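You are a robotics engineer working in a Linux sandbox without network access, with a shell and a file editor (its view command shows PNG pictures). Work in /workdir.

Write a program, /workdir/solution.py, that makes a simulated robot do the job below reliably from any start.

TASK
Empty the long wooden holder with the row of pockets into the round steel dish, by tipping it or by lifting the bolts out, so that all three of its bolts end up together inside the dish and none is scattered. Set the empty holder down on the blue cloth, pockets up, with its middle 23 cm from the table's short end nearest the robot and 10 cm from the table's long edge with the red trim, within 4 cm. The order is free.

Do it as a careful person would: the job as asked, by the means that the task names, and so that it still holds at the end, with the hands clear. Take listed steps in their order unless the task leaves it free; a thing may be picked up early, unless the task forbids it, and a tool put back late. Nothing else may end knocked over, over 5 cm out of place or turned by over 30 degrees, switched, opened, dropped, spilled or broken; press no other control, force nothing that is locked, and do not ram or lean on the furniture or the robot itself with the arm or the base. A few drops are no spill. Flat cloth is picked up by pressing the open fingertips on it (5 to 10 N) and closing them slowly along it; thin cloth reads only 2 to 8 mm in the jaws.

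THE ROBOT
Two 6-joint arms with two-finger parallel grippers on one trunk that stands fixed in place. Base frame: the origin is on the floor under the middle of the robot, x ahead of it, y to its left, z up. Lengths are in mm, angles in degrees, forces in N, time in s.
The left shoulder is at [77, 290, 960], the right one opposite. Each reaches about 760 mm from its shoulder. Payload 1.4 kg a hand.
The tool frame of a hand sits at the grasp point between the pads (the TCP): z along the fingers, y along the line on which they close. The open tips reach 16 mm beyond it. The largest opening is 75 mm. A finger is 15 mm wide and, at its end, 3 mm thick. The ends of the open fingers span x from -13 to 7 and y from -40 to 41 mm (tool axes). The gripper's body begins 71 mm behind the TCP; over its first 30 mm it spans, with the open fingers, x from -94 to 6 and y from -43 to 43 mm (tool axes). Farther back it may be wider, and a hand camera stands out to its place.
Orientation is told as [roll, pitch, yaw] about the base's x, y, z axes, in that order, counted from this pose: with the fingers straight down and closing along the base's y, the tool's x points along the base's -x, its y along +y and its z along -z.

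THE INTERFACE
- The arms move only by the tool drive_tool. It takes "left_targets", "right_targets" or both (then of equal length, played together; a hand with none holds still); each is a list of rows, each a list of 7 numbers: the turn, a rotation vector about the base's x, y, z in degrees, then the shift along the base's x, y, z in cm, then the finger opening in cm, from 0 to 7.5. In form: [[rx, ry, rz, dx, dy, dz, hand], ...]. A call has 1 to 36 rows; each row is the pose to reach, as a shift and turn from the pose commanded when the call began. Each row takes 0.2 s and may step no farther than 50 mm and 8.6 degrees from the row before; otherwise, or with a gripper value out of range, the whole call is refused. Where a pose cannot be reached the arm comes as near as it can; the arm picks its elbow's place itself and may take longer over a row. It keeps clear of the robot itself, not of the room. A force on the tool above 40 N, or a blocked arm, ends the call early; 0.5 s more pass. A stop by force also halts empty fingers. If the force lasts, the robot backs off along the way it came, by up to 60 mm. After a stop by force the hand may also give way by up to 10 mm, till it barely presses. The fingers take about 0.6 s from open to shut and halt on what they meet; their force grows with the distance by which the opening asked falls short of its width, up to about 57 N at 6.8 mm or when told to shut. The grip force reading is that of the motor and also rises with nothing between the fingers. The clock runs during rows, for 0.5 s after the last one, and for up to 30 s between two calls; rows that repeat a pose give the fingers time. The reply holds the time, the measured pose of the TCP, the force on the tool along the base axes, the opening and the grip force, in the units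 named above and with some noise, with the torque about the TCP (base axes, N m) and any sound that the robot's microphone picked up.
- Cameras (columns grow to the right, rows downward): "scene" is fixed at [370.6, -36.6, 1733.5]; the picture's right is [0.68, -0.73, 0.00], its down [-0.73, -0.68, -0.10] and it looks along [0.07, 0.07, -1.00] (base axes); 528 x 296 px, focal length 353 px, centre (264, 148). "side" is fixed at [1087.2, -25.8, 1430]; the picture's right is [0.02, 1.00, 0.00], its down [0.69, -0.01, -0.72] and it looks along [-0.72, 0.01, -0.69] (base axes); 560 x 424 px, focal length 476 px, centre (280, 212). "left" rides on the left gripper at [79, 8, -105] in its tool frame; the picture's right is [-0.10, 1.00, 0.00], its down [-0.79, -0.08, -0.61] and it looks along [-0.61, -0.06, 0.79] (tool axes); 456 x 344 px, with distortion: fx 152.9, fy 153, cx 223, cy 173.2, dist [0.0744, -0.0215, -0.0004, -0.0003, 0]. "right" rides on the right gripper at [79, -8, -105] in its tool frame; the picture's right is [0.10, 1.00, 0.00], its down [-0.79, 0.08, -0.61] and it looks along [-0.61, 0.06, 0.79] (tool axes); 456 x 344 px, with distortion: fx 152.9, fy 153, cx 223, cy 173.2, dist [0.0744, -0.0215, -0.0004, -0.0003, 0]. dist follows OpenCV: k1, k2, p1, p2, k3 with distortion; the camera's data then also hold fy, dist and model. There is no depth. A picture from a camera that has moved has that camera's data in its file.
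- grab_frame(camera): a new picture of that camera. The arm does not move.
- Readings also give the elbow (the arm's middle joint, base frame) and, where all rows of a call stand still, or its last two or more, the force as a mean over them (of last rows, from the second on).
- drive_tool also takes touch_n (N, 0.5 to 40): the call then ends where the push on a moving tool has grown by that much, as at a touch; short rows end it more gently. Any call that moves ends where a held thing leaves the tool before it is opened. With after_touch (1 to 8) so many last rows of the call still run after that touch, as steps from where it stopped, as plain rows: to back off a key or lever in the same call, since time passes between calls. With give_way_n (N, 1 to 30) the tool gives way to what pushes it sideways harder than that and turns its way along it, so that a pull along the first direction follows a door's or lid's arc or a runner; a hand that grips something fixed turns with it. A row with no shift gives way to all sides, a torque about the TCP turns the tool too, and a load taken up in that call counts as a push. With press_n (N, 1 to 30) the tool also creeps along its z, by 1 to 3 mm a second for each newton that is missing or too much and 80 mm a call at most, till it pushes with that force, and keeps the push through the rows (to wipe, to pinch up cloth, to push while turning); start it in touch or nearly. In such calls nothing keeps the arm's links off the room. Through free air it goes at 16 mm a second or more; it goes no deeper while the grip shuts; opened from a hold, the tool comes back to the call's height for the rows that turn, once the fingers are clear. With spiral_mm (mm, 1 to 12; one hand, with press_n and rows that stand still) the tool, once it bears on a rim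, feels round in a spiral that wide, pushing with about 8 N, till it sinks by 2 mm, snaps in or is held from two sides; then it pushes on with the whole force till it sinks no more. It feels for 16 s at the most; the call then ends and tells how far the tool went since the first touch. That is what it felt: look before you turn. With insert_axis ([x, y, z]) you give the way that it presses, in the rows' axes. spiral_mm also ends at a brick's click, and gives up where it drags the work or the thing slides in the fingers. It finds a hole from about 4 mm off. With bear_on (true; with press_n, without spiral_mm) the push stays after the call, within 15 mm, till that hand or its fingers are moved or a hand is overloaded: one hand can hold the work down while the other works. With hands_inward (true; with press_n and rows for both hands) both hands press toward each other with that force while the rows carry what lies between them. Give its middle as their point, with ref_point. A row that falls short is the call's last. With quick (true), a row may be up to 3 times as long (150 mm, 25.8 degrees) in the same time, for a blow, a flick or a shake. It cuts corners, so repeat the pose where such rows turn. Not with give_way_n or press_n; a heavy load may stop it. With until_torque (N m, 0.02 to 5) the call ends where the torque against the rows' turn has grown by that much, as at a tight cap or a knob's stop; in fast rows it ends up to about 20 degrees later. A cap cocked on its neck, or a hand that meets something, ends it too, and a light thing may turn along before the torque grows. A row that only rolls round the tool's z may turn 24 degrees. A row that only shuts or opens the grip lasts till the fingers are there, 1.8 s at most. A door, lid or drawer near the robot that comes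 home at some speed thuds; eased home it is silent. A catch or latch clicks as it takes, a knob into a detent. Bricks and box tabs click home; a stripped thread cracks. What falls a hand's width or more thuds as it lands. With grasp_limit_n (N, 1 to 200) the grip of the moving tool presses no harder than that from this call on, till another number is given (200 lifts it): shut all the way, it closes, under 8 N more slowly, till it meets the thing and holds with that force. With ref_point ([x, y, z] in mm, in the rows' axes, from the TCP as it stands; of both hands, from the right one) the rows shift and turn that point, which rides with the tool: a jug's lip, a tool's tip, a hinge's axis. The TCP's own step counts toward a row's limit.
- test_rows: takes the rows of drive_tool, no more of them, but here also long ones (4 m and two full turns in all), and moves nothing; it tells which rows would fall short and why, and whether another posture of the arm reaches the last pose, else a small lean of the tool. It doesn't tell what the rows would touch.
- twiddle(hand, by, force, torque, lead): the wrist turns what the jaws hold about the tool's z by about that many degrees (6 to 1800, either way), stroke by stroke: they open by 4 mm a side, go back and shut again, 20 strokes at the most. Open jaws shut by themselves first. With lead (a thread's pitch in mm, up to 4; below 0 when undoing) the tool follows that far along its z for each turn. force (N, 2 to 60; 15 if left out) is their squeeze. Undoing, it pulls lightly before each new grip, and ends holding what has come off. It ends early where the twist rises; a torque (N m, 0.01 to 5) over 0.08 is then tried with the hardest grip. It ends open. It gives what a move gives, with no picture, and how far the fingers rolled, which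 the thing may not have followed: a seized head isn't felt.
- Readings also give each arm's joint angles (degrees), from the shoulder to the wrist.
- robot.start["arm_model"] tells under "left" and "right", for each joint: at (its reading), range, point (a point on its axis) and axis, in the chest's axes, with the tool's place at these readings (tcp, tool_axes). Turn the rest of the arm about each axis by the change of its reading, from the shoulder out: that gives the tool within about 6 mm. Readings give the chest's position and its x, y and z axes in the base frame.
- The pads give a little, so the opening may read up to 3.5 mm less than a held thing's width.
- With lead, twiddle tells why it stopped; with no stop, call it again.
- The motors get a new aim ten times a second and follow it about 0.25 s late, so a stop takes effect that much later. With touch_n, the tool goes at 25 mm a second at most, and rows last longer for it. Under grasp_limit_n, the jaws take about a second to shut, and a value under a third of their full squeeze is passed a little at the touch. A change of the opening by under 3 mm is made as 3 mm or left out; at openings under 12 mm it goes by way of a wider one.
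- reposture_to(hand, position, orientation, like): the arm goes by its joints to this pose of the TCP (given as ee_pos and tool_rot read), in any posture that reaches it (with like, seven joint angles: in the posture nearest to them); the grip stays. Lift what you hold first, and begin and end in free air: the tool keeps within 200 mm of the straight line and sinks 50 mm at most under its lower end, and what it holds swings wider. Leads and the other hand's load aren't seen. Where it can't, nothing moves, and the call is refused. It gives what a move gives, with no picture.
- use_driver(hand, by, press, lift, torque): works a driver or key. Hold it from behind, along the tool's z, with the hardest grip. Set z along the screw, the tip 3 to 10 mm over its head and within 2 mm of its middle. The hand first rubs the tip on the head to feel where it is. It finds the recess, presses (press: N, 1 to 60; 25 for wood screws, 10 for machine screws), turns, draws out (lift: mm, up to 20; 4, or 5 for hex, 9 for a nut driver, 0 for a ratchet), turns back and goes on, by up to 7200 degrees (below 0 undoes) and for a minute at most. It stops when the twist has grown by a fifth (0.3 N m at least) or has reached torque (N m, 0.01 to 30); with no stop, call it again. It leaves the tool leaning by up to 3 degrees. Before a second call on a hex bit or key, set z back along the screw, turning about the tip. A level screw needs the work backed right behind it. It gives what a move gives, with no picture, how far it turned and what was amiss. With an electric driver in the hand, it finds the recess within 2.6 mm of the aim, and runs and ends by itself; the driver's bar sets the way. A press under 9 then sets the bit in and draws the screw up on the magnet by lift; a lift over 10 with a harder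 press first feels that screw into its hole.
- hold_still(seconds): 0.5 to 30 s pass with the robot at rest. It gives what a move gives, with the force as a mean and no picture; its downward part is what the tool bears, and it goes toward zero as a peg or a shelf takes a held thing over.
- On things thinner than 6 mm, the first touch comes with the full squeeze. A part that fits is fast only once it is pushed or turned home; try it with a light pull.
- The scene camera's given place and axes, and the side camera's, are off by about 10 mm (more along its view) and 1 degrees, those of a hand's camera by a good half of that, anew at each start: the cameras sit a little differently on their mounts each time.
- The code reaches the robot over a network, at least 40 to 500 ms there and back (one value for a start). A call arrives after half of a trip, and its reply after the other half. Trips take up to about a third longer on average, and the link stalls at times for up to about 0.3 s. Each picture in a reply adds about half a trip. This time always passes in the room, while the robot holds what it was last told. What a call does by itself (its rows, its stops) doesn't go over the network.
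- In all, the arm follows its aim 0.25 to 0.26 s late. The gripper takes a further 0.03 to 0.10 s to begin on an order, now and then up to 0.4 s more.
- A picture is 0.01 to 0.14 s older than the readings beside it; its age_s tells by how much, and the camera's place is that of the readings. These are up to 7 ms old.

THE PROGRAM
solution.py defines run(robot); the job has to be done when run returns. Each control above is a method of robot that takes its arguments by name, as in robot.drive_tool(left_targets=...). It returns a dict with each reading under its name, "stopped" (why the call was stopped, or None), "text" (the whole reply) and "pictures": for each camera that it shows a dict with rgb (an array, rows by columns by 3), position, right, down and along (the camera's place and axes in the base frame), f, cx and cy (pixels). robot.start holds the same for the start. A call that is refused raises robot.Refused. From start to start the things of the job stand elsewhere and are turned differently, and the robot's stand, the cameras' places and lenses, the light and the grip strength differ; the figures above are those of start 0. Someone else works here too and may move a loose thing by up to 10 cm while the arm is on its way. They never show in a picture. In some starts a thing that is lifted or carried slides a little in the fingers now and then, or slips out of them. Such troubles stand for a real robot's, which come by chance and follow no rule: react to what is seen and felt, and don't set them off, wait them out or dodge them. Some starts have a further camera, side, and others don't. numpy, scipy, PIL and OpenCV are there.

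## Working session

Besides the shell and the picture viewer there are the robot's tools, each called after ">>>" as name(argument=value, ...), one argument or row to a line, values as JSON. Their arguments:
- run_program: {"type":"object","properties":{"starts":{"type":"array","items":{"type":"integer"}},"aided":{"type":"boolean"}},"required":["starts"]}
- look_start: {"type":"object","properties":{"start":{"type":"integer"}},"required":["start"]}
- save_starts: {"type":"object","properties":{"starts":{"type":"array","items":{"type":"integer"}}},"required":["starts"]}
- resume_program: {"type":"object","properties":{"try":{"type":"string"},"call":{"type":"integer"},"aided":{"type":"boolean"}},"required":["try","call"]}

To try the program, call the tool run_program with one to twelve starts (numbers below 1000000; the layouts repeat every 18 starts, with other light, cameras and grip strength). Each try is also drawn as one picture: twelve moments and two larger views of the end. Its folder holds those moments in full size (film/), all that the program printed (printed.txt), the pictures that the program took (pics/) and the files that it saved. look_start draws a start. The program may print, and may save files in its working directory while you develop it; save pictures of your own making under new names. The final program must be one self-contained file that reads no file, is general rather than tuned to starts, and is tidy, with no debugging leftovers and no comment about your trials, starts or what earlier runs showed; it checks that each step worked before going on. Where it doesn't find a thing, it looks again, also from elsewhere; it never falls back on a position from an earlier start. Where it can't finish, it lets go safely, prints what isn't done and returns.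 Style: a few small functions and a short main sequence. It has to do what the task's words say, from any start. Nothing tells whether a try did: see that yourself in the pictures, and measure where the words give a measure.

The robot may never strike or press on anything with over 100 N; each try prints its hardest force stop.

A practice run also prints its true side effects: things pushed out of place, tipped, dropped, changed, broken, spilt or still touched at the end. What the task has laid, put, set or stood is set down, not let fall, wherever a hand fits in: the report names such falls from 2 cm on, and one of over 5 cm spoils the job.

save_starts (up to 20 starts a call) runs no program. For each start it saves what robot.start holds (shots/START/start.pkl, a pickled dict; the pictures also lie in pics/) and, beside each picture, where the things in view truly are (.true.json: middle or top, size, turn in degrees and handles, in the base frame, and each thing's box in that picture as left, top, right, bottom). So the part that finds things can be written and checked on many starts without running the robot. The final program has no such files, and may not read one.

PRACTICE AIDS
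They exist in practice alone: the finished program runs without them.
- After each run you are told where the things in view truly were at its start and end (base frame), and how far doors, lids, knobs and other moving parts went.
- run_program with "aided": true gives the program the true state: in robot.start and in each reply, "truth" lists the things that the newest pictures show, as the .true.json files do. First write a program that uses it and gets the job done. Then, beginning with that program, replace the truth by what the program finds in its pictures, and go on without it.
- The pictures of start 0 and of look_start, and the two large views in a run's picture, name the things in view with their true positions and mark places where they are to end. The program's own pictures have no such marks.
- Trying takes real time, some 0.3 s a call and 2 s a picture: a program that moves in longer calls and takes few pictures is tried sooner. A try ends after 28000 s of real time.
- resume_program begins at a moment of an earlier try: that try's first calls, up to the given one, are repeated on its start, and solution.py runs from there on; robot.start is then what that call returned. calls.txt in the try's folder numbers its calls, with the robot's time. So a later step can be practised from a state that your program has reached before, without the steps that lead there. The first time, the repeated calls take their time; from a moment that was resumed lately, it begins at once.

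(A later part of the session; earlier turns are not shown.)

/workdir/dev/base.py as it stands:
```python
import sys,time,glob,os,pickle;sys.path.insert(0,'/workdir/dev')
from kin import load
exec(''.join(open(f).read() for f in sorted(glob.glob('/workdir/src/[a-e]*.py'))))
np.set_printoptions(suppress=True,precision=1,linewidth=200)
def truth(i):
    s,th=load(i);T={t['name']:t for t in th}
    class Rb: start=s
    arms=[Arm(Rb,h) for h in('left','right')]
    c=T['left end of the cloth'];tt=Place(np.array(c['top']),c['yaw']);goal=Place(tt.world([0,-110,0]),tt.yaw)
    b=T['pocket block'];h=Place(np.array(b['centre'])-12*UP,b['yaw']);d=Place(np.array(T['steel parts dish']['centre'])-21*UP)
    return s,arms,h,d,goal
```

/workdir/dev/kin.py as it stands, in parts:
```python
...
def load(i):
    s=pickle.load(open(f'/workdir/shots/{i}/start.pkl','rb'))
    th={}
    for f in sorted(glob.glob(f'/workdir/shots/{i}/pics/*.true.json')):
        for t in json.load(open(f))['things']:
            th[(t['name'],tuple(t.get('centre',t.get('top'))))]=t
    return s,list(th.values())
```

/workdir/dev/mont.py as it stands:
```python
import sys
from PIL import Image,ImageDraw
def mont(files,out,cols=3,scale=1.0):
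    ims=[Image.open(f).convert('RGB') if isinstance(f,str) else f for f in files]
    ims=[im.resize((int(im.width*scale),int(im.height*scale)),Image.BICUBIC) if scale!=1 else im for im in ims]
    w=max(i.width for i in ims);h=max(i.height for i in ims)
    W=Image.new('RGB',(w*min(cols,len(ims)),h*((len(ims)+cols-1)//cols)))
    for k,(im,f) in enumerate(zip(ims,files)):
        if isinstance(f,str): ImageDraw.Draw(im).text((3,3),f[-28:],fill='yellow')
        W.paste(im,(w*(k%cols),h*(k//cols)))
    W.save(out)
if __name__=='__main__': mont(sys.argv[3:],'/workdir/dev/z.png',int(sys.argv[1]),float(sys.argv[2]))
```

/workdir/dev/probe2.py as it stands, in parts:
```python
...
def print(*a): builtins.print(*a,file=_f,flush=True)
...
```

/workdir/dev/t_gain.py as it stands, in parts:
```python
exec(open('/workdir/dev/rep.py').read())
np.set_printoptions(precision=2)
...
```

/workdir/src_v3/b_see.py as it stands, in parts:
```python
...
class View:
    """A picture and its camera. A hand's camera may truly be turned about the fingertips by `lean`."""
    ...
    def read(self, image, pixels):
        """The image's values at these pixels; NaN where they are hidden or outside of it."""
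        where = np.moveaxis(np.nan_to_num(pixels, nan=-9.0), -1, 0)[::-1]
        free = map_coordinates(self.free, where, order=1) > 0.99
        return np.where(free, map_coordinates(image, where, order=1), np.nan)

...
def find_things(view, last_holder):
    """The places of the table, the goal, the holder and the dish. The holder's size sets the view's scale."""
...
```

>>> run_program(
  starts=[200,201,202,203,204,205,206,207,208,209,210,211],
)

```text
start 200: the program ran to its end; ended at 180 s after 84 calls; force stops 0; side effects: none; picture: runs/019_start200/film.png
truly, at the start (base frame, mm): cone bolt middle [468.0, 51.0, 804.0], turned -92.0 degrees; steel parts dish middle [600.0, -108.0, 781.0], turned -90.0 degrees; cone bolt middle [466.0, 1.0, 804.0], turned -72.0 degrees; sleeved bolt middle [464.0, -49.0, 804.0], turned -52.0 degrees; pocket block middle [463.0, -74.0, 772.0], turned -92.0 degrees; left end of the cloth top [450.0, 70.0, 760.0], turned -90.0 degrees; key bunch middle [337.0, -278.0, 767.0], turned -90.0 degrees; black-headed key middle [391.0, -276.0, 763.0], turned to 0.0 degrees (shut 0.0, open 50.0); steel key middle [373.0, -296.0, 766.0], turned to -0.0 degrees (shut 0.0, open 50.0); flat washer middle [367.0, -421.0, 761.0], turned 153.0 degrees; flat washer middle [386.0, -436.0, 761.0], turned 74.0 degrees; expansion sleeve middle [455.0, -406.0, 766.0], turned 127.0 degrees; flat washer middle [370.0, -452.0, 761.0], turned -20.0 degrees; flat washer middle [395.0, -447.0, 766.0], turned 46.0 degrees; flat washer middle [429.0, -429.0, 764.0], turned -26.0 degrees; flat washer middle [417.0, -442.0, 769.0], turned -158.0 degrees
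truly, at the end (base frame, mm): cone bolt middle [629.0, -70.0, 779.0], turned -134.0 degrees; steel parts dish middle [600.0, -108.0, 781.0], turned -90.0 degrees; cone bolt middle [563.0, -108.0, 779.0], turned -152.0 degrees; sleeved bolt middle [594.0, -120.0, 784.0], turned 88.0 degrees; pocket block middle [348.0, 74.0, 772.0], turned -91.0 degrees; left end of the cloth top [450.0, 70.0, 760.0], turned -90.0 degrees; expansion sleeve middle [318.0, -485.0, 766.0], turned -87.0 degrees; expansion sleeve middle [327.0, -507.0, 766.0], turned 91.0 degrees; expansion sleeve middle [328.0, -520.0, 766.0], turned 89.0 degrees; expansion sleeve middle [331.0, -535.0, 766.0], turned 89.0 degrees; expansion sleeve middle [328.0, -550.0, 766.0], turned 90.0 degrees; expansion sleeve middle [335.0, -566.0, 766.0], turned -87.0 degrees; flat washer middle [371.0, -486.0, 767.0], turned 174.0 degrees; flat washer middle [367.0, -477.0, 764.0], turned 120.0 degrees; flat washer middle [387.0, -485.0, 772.0], turned 125.0 degrees; flat washer middle [373.0, -503.0, 763.0], turned 36.0 degrees
truly, parts that move: black-headed key turns from 0 (shut) to 50 (open) degrees: 0 at the start, 0 to 0 on the way, 0 at the end; steel key turns from 0 (shut) to 50 (open) degrees: -0 at the start, -0 to -0 on the way, -0 at the end; digital scale tare button slides from 0 (shut) to 2 (open) mm: -0 at the start, -0 to -0 on the way, -0 at the end

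start 201: the program ran to its end; ended at 244 s after 104 calls; force stops 0; side effects: none; picture: runs/019_start201/film.png
truly, at the start (base frame, mm): cone bolt middle [523.0, -53.0, 804.0], turned -36.0 degrees; steel parts dish middle [714.0, -7.0, 781.0], turned -45.0 degrees; cone bolt middle [564.0, -82.0, 804.0], turned -16.0 degrees; sleeved bolt middle [605.0, -111.0, 804.0], turned 4.0 degrees; pocket block middle [625.0, -126.0, 772.0], turned -36.0 degrees; left end of the cloth top [516.0, -21.0, 760.0], turned -45.0 degrees; key bunch middle [683.0, -347.0, 767.0], turned -45.0 degrees
truly, at the end (base frame, mm): cone bolt middle [712.0, -47.0, 779.0], turned 78.0 degrees; steel parts dish middle [714.0, -7.0, 781.0], turned -45.0 degrees; cone bolt middle [705.0, 20.0, 779.0], turned 100.0 degrees; sleeved bolt middle [699.0, -11.0, 779.0], turned -52.0 degrees; pocket block middle [445.0, -92.0, 772.0], turned -44.0 degrees; left end of the cloth top [516.0, -21.0, 760.0], turned -45.0 degrees
truly, parts that move: digital scale tare button slides from 0 (shut) to 2 (open) mm: -0 at the start, -0 to -0 on the way, -0 at the end; black-headed key turns from 0 (shut) to 50 (open) degrees: 0 at the start, 0 to 0 on the way, 0 at the end; steel key turns from 0 (shut) to 50 (open) degrees: -0 at the start, -0 to -0 on the way, -0 at the end
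Trying again: a move ended early (stopped in row 9 (right hand): the held thing left the tool; the commanded pose is now the measured one).
Trying again: the holder is not where it was.

start 202: the program ran to its end; ended at 195 s after 89 calls; force stops 0; side effects: none; picture: runs/019_start202/film.png
truly, at the start (base frame, mm): cone bolt middle [429.0, 99.0, 804.0], turned -89.0 degrees; steel parts dish middle [611.0, -130.0, 781.0], turned -99.0 degrees; cone bolt middle [430.0, 49.0, 804.0], turned -69.0 degrees; sleeved bolt middle [431.0, -1.0, 804.0], turned -49.0 degrees; pocket block middle [432.0, -26.0, 772.0], turned -89.0 degrees; left end of the cloth top [400.0, 20.0, 760.0], turned -90.0 degrees; key bunch middle [287.0, -328.0, 767.0], turned -90.0 degrees; black-headed key middle [341.0, -326.0, 763.0], turned to 0.0 degrees (shut 0.0, open 50.0); steel key middle [323.0, -346.0, 766.0], turned to -0.0 degrees (shut 0.0, open 50.0); expansion sleeve middle [570.0, -295.0, 766.0], turned 18.0 degrees; expansion sleeve middle [588.0, -310.0, 788.0], turned -159.0 degrees; expansion sleeve middle [593.0, -288.0, 777.0], turned -65.0 degrees; expansion sleeve middle [516.0, -396.0, 777.0], turned 146.0 degrees; flat washer middle [317.0, -471.0, 761.0], turned 153.0 degrees; expansion sleeve middle [405.0, -456.0, 766.0], turned 127.0 degrees; expansion sleeve middle [600.0, -300.0, 788.0], turned 16.0 degrees
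truly, at the end (base frame, mm): cone bolt middle [637.0, -101.0, 779.0], turned -137.0 degrees; steel parts dish middle [611.0, -130.0, 781.0], turned -99.0 degrees; cone bolt middle [621.0, -107.0, 779.0], turned -100.0 degrees; sleeved bolt middle [600.0, -122.0, 779.0], turned 53.0 degrees; pocket block middle [304.0, 23.0, 772.0], turned -90.0 degrees; left end of the cloth top [400.0, 20.0, 760.0], turned -90.0 degrees; expansion sleeve middle [268.0, -535.0, 766.0], turned -87.0 degrees; expansion sleeve middle [276.0, -557.0, 766.0], turned 91.0 degrees; flat washer middle [321.0, -536.0, 767.0], turned 174.0 degrees; flat washer middle [336.0, -530.0, 771.0], turned -5.0 degrees; flat washer middle [317.0, -527.0, 764.0], turned 120.0 degrees; flat washer middle [317.0, -471.0, 761.0], turned 153.0 degrees; flat washer middle [337.0, -535.0, 772.0], turned 125.0 degrees; flat washer middle [320.0, -502.0, 761.0], turned -20.0 degrees; flat washer middle [324.0, -521.0, 764.0], turned -40.0 degrees; flat washer middle [351.0, -529.0, 774.0], turned -57.0 degrees
truly, parts that move: black-headed key turns from 0 (shut) to 50 (open) degrees: 0 at the start, 0 to 0 on the way, 0 at the end; steel key turns from 0 (shut) to 50 (open) degrees: -0 at the start, -0 to -0 on the way, -0 at the end; digital scale tare button slides from 0 (shut) to 2 (open) mm: -0 at the start, -0 to -0 on the way, -0 at the end

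start 203: the program ran to its end; ended at 216 s after 93 calls; force stops 0; side effects: none; picture: runs/019_start203/film.png
truly, at the start (base frame, mm): cone bolt middle [523.0, 72.0, 804.0], turned -45.0 degrees; steel parts dish middle [703.0, 75.0, 781.0], turned -45.0 degrees; cone bolt middle [558.0, 36.0, 804.0], turned -25.0 degrees; sleeved bolt middle [593.0, 1.0, 804.0], turned -5.0 degrees; pocket block middle [611.0, -17.0, 772.0], turned -45.0 degrees; left end of the cloth top [622.0, -56.0, 760.0], turned -45.0 degrees
truly, at the end (base frame, mm): cone bolt middle [737.0, 106.0, 779.0], turned 35.0 degrees; steel parts dish middle [703.0, 75.0, 781.0], turned -45.0 degrees; cone bolt middle [655.0, 71.0, 779.0], turned 179.0 degrees; sleeved bolt middle [703.0, 39.0, 779.0], turned 62.0 degrees; pocket block middle [543.0, -125.0, 772.0], turned -49.0 degrees; left end of the cloth top [622.0, -56.0, 760.0], turned -45.0 degrees
truly, parts that move: digital scale tare button slides from 0 (shut) to 2 (open) mm: -0 at the start, -0 to -0 on the way, -0 at the end; black-headed key turns from 0 (shut) to 50 (open) degrees: 0 at the start, 0 to 0 on the way, 0 at the end; steel key turns from 0 (shut) to 50 (open) degrees: -0 at the start, -0 to -0 on the way, -0 at the end
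Trying again: a move ended early (stopped in row 14 (left hand): the held thing left the tool; the commanded pose is now the measured one).

start 204: the program ran to its end; ended at 176 s after 80 calls; force stops 0; side effects: none; picture: runs/019_start204/film.png
truly, at the start (base frame, mm): cone bolt middle [456.0, 86.0, 804.0], turned -44.0 degrees; steel parts dish middle [739.0, 25.0, 781.0], turned 163.0 degrees; cone bolt middle [492.0, 51.0, 804.0], turned -24.0 degrees; sleeved bolt middle [527.0, 16.0, 804.0], turned -4.0 degrees; pocket block middle [545.0, -2.0, 772.0], turned -44.0 degrees; left end of the cloth top [552.0, -56.0, 760.0], turned -45.0 degrees; digital scale tare button middle [653.0, 188.0, 779.0], slid to -0.0 (shut 0.0, open 2.0)
truly, at the end (base frame, mm): cone bolt middle [754.0, 69.0, 779.0], turned -93.0 degrees; steel parts dish middle [739.0, 25.0, 781.0], turned 163.0 degrees; cone bolt middle [699.0, 5.0, 779.0], turned 27.0 degrees; sleeved bolt middle [727.0, 35.0, 779.0], turned -111.0 degrees; pocket block middle [479.0, -124.0, 772.0], turned -45.0 degrees; left end of the cloth top [552.0, -56.0, 760.0], turned -45.0 degrees
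truly, parts that move: digital scale tare button slides from 0 (shut) to 2 (open) mm: -0 at the start, -0 to -0 on the way, -0 at the end; black-headed key turns from 0 (shut) to 50 (open) degrees: 0 at the start, 0 to 0 on the way, 0 at the end; steel key turns from 0 (shut) to 50 (open) degrees: -0 at the start, -0 to -0 on the way, -0 at the end

start 205: the program ran to its end; ended at 181 s after 83 calls; force stops 0; side effects: none; picture: runs/019_start205/film.png
truly, at the start (base frame, mm): cone bolt middle [448.0, 75.0, 804.0], turned -45.0 degrees; steel parts dish middle [713.0, 12.0, 781.0], turned 36.0 degrees; cone bolt middle [484.0, 40.0, 804.0], turned -25.0 degrees; sleeved bolt middle [519.0, 4.0, 804.0], turned -5.0 degrees; pocket block middle [537.0, -13.0, 772.0], turned -45.0 degrees; left end of the cloth top [552.0, -56.0, 760.0], turned -45.0 degrees
truly, at the end (base frame, mm): cone bolt middle [741.0, 46.0, 779.0], turned 50.0 degrees; steel parts dish middle [713.0, 12.0, 781.0], turned 36.0 degrees; cone bolt middle [713.0, 22.0, 779.0], turned 47.0 degrees; sleeved bolt middle [712.0, 6.0, 784.0], turned -81.0 degrees; pocket block middle [472.0, -124.0, 772.0], turned -45.0 degrees; left end of the cloth top [552.0, -56.0, 760.0], turned -45.0 degrees
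truly, parts that move: digital scale tare button slides from 0 (shut) to 2 (open) mm: -0 at the start, -0 to -0 on the way, -0 at the end; black-headed key turns from 0 (shut) to 50 (open) degrees: 0 at the start, 0 to 0 on the way, 0 at the end; steel key turns from 0 (shut) to 50 (open) degrees: -0 at the start, -0 to -0 on the way, -0 at the end

start 206: the program ran to its end; ended at 199 s after 80 calls; force stops 0; side effects: none; picture: runs/019_start206/film.png
truly, at the start (base frame, mm): cone bolt middle [490.0, -59.0, 804.0], turned -34.0 degrees; steel parts dish middle [719.0, -12.0, 781.0], turned -45.0 degrees; cone bolt middle [531.0, -87.0, 804.0], turned -14.0 degrees; sleeved bolt middle [573.0, -115.0, 804.0], turned 6.0 degrees; pocket block middle [593.0, -129.0, 772.0], turned -34.0 degrees; left end of the cloth top [552.0, -57.0, 760.0], turned -45.0 degrees
truly, at the end (base frame, mm): cone bolt middle [695.0, 0.0, 779.0], turned 130.0 degrees; steel parts dish middle [719.0, -12.0, 781.0], turned -45.0 degrees; cone bolt middle [724.0, -47.0, 779.0], turned -48.0 degrees; sleeved bolt middle [716.0, -31.0, 779.0], turned -31.0 degrees; pocket block middle [472.0, -128.0, 772.0], turned -45.0 degrees; left end of the cloth top [552.0, -57.0, 760.0], turned -45.0 degrees
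truly, parts that move: digital scale tare button slides from 0 (shut) to 2 (open) mm: -0 at the start, -0 to -0 on the way, -0 at the end; black-headed key turns from 0 (shut) to 50 (open) degrees: 0 at the start, 0 to 0 on the way, 0 at the end; steel key turns from 0 (shut) to 50 (open) degrees: -0 at the start, -0 to -0 on the way, -0 at the end

start 207: the program ran to its end; ended at 178 s after 83 calls; force stops 0; side effects: none; picture: runs/019_start207/film.png
truly, at the start (base frame, mm): cone bolt middle [494.0, 83.0, 804.0], turned -75.0 degrees; steel parts dish middle [701.0, -100.0, 781.0], turned -90.0 degrees; cone bolt middle [507.0, 34.0, 804.0], turned -55.0 degrees; sleeved bolt middle [520.0, -14.0, 804.0], turned -35.0 degrees; pocket block middle [527.0, -38.0, 772.0], turned -75.0 degrees; left end of the cloth top [500.0, -80.0, 760.0], turned -90.0 degrees; key bunch middle [387.0, -428.0, 767.0], turned -90.0 degrees; black-headed key middle [441.0, -426.0, 763.0], turned to 0.0 degrees (shut 0.0, open 50.0); steel key middle [423.0, -446.0, 766.0], turned to -0.0 degrees (shut 0.0, open 50.0)
truly, at the end (base frame, mm): cone bolt middle [711.0, -90.0, 779.0], turned 33.0 degrees; steel parts dish middle [701.0, -100.0, 781.0], turned -90.0 degrees; cone bolt middle [726.0, -102.0, 786.0], turned -15.0 degrees; sleeved bolt middle [702.0, -97.0, 784.0], turned -41.0 degrees; pocket block middle [398.0, -85.0, 772.0], turned -91.0 degrees; left end of the cloth top [500.0, -80.0, 760.0], turned -90.0 degrees; key bunch middle [387.0, -428.0, 767.0], turned -90.0 degrees; steel key middle [423.0, -446.0, 766.0], turned to -0.0 degrees (shut 0.0, open 50.0); expansion sleeve middle [368.0, -635.0, 766.0], turned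 -87.0 degrees; black-headed key middle [441.0, -426.0, 763.0], turned to 0.0 degrees (shut 0.0, open 50.0); expansion sleeve middle [376.0, -657.0, 766.0], turned 91.0 degrees; expansion sleeve middle [378.0, -670.0, 766.0], turned 89.0 degrees; expansion sleeve middle [381.0, -685.0, 766.0], turned 89.0 degrees; expansion sleeve middle [378.0, -700.0, 766.0], turned 90.0 degrees; expansion sleeve middle [505.0, -556.0, 766.0], turned 127.0 degrees; expansion sleeve middle [385.0, -716.0, 766.0], turned -87.0 degrees
truly, parts that move: black-headed key turns from 0 (shut) to 50 (open) degrees: 0 at the start, 0 to 0 on the way, 0 at the end; steel key turns from 0 (shut) to 50 (open) degrees: -0 at the start, -0 to -0 on the way, -0 at the end; digital scale tare button slides from 0 (shut) to 2 (open) mm: -0 at the start, -0 to -0 on the way, -0 at the end

start 208: the program ran to its end; ended at 205 s after 79 calls; force stops 0; side effects: none; picture: runs/019_start208/film.png
truly, at the start (base frame, mm): cone bolt middle [448.0, -24.0, 804.0], turned -33.0 degrees; steel parts dish middle [646.0, 61.0, 781.0], turned -45.0 degrees; cone bolt middle [490.0, -51.0, 804.0], turned -13.0 degrees; sleeved bolt middle [532.0, -78.0, 804.0], turned 7.0 degrees; pocket block middle [553.0, -92.0, 772.0], turned -33.0 degrees; left end of the cloth top [552.0, -56.0, 760.0], turned -45.0 degrees
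truly, at the end (base frame, mm): cone bolt middle [634.0, 60.0, 779.0], turned -52.0 degrees; steel parts dish middle [646.0, 61.0, 781.0], turned -45.0 degrees; cone bolt middle [625.0, 71.0, 783.0], turned 82.0 degrees; sleeved bolt middle [620.0, 21.0, 779.0], turned -123.0 degrees; pocket block middle [480.0, -128.0, 772.0], turned -44.0 degrees; left end of the cloth top [552.0, -56.0, 760.0], turned -45.0 degrees
truly, parts that move: digital scale tare button slides from 0 (shut) to 2 (open) mm: -0 at the start, -0 to -0 on the way, -0 at the end; black-headed key turns from 0 (shut) to 50 (open) degrees: 0 at the start, 0 to 0 on the way, 0 at the end; steel key turns from 0 (shut) to 50 (open) degrees: -0 at the start, -0 to -0 on the way, -0 at the end

start 209: the program ran to its end; ended at 193 s after 80 calls; force stops 0; side effects: none; picture: runs/019_start209/film.png
truly, at the start (base frame, mm): cone bolt middle [485.0, 102.0, 804.0], turned -63.0 degrees; steel parts dish middle [672.0, 106.0, 781.0], turned -45.0 degrees; cone bolt middle [508.0, 57.0, 804.0], turned -43.0 degrees; sleeved bolt middle [530.0, 13.0, 804.0], turned -23.0 degrees; pocket block middle [542.0, -10.0, 772.0], turned -63.0 degrees; left end of the cloth top [516.0, -21.0, 760.0], turned -45.0 degrees
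truly, at the end (base frame, mm): cone bolt middle [683.0, 145.0, 779.0], turned 71.0 degrees; steel parts dish middle [672.0, 106.0, 781.0], turned -45.0 degrees; cone bolt middle [647.0, 92.0, 779.0], turned 47.0 degrees; sleeved bolt middle [652.0, 129.0, 779.0], turned -71.0 degrees; pocket block middle [441.0, -90.0, 772.0], turned -45.0 degrees; left end of the cloth top [516.0, -21.0, 760.0], turned -45.0 degrees
truly, parts that move: digital scale tare button slides from 0 (shut) to 2 (open) mm: -0 at the start, -0 to -0 on the way, -0 at the end; black-headed key turns from 0 (shut) to 50 (open) degrees: 0 at the start, 0 to 0 on the way, 0 at the end; steel key turns from 0 (shut) to 50 (open) degrees: -0 at the start, -0 to -0 on the way, -0 at the end

start 210: the program ran to its end; ended at 184 s after 77 calls; force stops 0; side effects: none; picture: runs/019_start210/film.png
truly, at the start (base frame, mm): cone bolt middle [401.0, 83.0, 804.0], turned -39.0 degrees; steel parts dish middle [655.0, 77.0, 781.0], turned 34.0 degrees; cone bolt middle [440.0, 52.0, 804.0], turned -19.0 degrees; sleeved bolt middle [479.0, 21.0, 804.0], turned 1.0 degrees; pocket block middle [499.0, 5.0, 772.0], turned -39.0 degrees; left end of the cloth top [516.0, -21.0, 760.0], turned -45.0 degrees; digital scale tare button middle [610.0, 231.0, 779.0], slid to -0.0 (shut 0.0, open 2.0); digital scale middle [631.0, 330.0, 769.0], turned -45.0 degrees
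truly, at the end (base frame, mm): cone bolt middle [679.0, 119.0, 779.0], turned 58.0 degrees; steel parts dish middle [655.0, 77.0, 781.0], turned 34.0 degrees; cone bolt middle [669.0, 112.0, 779.0], turned 58.0 degrees; sleeved bolt middle [659.0, 99.0, 779.0], turned -131.0 degrees; pocket block middle [441.0, -91.0, 772.0], turned -45.0 degrees; left end of the cloth top [516.0, -21.0, 760.0], turned -45.0 degrees
truly, parts that move: digital scale tare button slides from 0 (shut) to 2 (open) mm: -0 at the start, -0 to -0 on the way, -0 at the end; black-headed key turns from 0 (shut) to 50 (open) degrees: 0 at the start, 0 to 0 on the way, 0 at the end; steel key turns from 0 (shut) to 50 (open) degrees: -0 at the start, -0 to -0 on the way, -0 at the end

start 211: the program ran to its end; ended at 173 s after 79 calls; force stops 0; side effects: none; picture: runs/019_start211/film.png
truly, at the start (base frame, mm): cone bolt middle [544.0, -21.0, 804.0], turned -45.0 degrees; steel parts dish middle [724.0, -17.0, 781.0], turned -45.0 degrees; cone bolt middle [579.0, -56.0, 804.0], turned -25.0 degrees; sleeved bolt middle [614.0, -91.0, 804.0], turned -5.0 degrees; pocket block middle [632.0, -109.0, 772.0], turned -45.0 degrees; left end of the cloth top [516.0, -21.0, 760.0], turned -45.0 degrees
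truly, at the end (base frame, mm): cone bolt middle [702.0, -6.0, 779.0], turned 57.0 degrees; steel parts dish middle [724.0, -17.0, 781.0], turned -45.0 degrees; cone bolt middle [702.0, -21.0, 784.0], turned -49.0 degrees; sleeved bolt middle [683.0, 10.0, 785.0], turned -65.0 degrees; pocket block middle [441.0, -95.0, 772.0], turned -45.0 degrees; left end of the cloth top [516.0, -21.0, 760.0], turned -45.0 degrees
truly, parts that move: digital scale tare button slides from 0 (shut) to 2 (open) mm: -0 at the start, -0 to -0 on the way, -0 at the end; black-headed key turns from 0 (shut) to 50 (open) degrees: 0 at the start, 0 to 0 on the way, 0 at the end; steel key turns from 0 (shut) to 50 (open) degrees: -0 at the start, -0 to -0 on the way, -0 at the end
```

View /workdir/runs/019_start201/film.png

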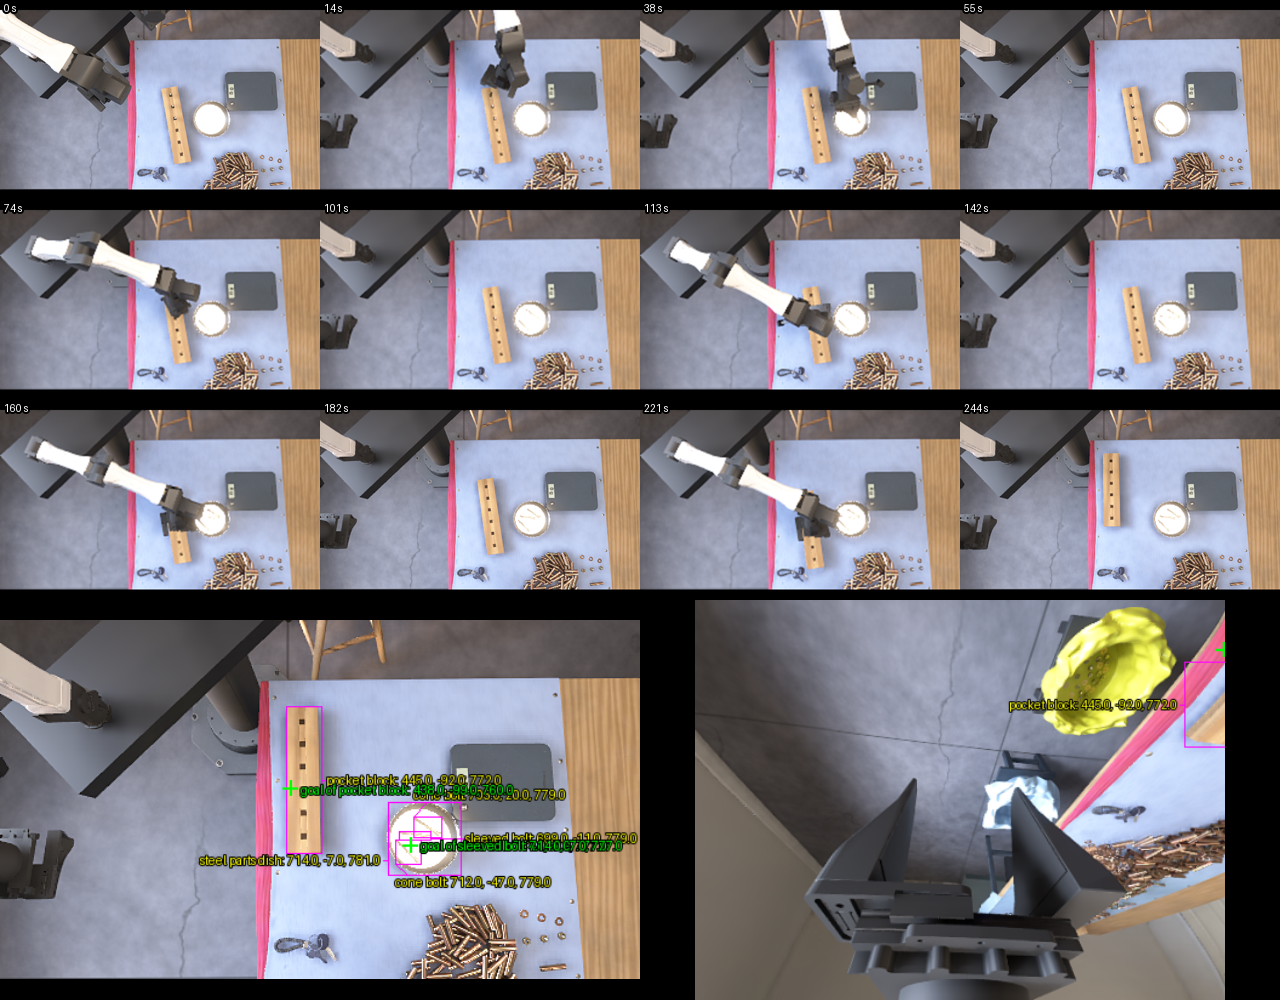

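View /workdir/runs/019_start203/film.png

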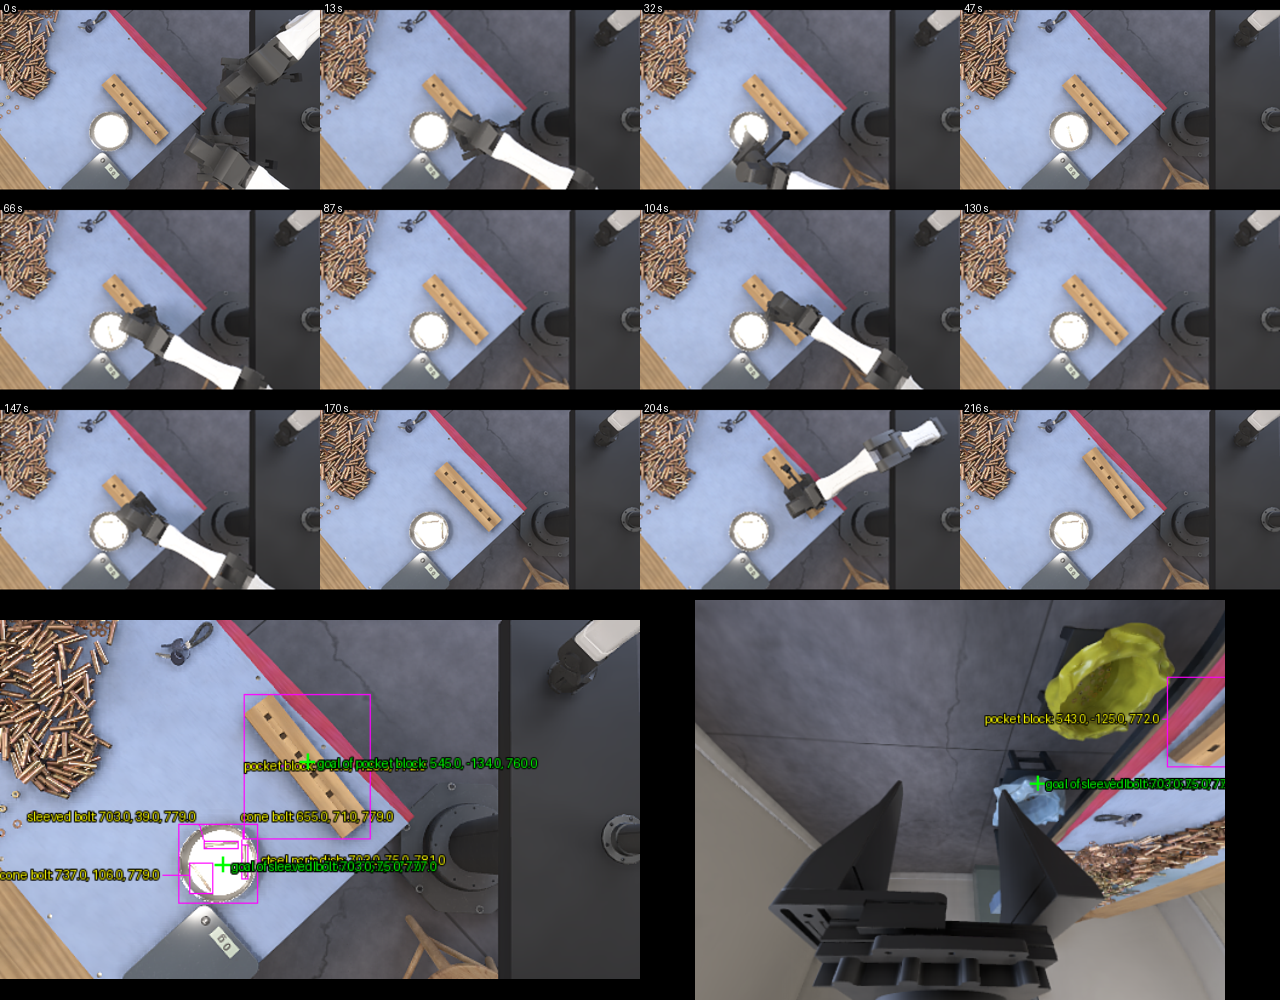

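```bash
cd /workdir/runs && ls 019_start201 019_start201/pics | head -80; cut -c1-200 019_start201/calls.txt | sed -n 55,104p
```

```text
019_start201:
calls.txt
film
film.png
pics
printed.txt
solution.py

019_start201/pics:
000_left.json
000_left.png
000_right.json
000_right.png
000_scene.json
000_scene.png
000_side.json
000_side.png
004_scene.json
004_scene.png
007_left.json
007_left.png
009_left.json
009_left.png
013_left.json
013_left.png
020_left.json
020_left.png
022_left.json
022_left.png
026_left.json
026_left.png
033_scene.json
033_scene.png
036_right.json
036_right.png
038_right.json
038_right.png
042_right.json
042_right.png
049_right.json
049_right.png
053_right.json
053_right.png
060_scene.json
060_scene.png
063_right.json
063_right.png
066_right.json
066_right.png
073_right.json
073_right.png
077_right.json
077_right.png
084_scene.json
084_scene.png
086_right.json
086_right.png
089_right.json
089_right.png
105_scene.json
105_scene.png
107_right.json
107_right.png
112_scene.json
112_scene.png
114_right.json
114_right.png
116_right.json
116_right.png
133_scene.json
133_scene.png
55 124.5 s grab_frame
56 126.8 s drive_tool
57 129.8 s drive_tool
58 130.1 s grab_frame
59 132.0 s drive_tool
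60 134.6 s drive_tool
61 136.9 s drive_tool
62 142.3 s drive_tool
63 142.7 s grab_frame
64 148.1 s drive_tool
65 148.3 s grab_frame
66 151.4 s drive_tool
67 151.7 s grab_frame
68 155.2 s drive_tool
69 157.2 s drive_tool
70 160.4 s drive_tool
71 162.0 s drive_tool
72 164.6 s drive_tool
73 166.7 s drive_tool
74 168.7 s drive_tool
75 171.7 s drive_tool
76 173.2 s drive_tool
77 176.6 s drive_tool
78 180.8 s drive_tool
79 181.8 s reposture_to
80 182.1 s grab_frame
81 187.4 s drive_tool
82 187.6 s grab_frame
83 189.7 s drive_tool
84 192.4 s drive_tool
85 196.8 s drive_tool
86 197.1 s grab_frame
87 202.4 s drive_tool
88 202.7 s grab_frame
89 205.8 s drive_tool
90 206.1 s grab_frame
91 209.6 s drive_tool
92 211.6 s drive_tool
93 214.8 s drive_tool
94 216.4 s drive_tool
95 219.0 s drive_tool
96 221.2 s drive_tool
97 223.2 s drive_tool
98 228.9 s drive_tool
99 231.8 s drive_tool
100 234.2 s drive_tool
101 235.8 s drive_tool
102 238.8 s drive_tool
103 243.0 s drive_tool
104 243.3 s grab_frame
```

```bash
cd /workdir && python3 - <<'EOF'
exec(open('/workdir/dev/rep.py').read())
import json
for n in ('084','105','112','133'):
    p=json.load(open(f'runs/019_start201/pics/{n}_scene.json'));p['rgb']=np.array(Image.open(f'runs/019_start201/pics/{n}_scene.png').convert('RGB'))
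    try:
        S=find_things(View(p),None);print(n,S['holder'].at,round(S['holder'].yaw,1),S['dish'].at)
    except Exception as e: print(n,repr(e),list(p))
EOF
```

```text
084 [627.6 -98.5 760. ] -36.3 [712.5  14.8 760. ]
105 [583.5 -89.7 760. ] -37.9 [714.9  17.6 760. ]
112 [ 633.4 -128.9  760. ] -38.5 [715.1  17.3 760. ]
133 [443.6 -63.3 760. ] -44.2 [710.2  15.2 760. ]
```

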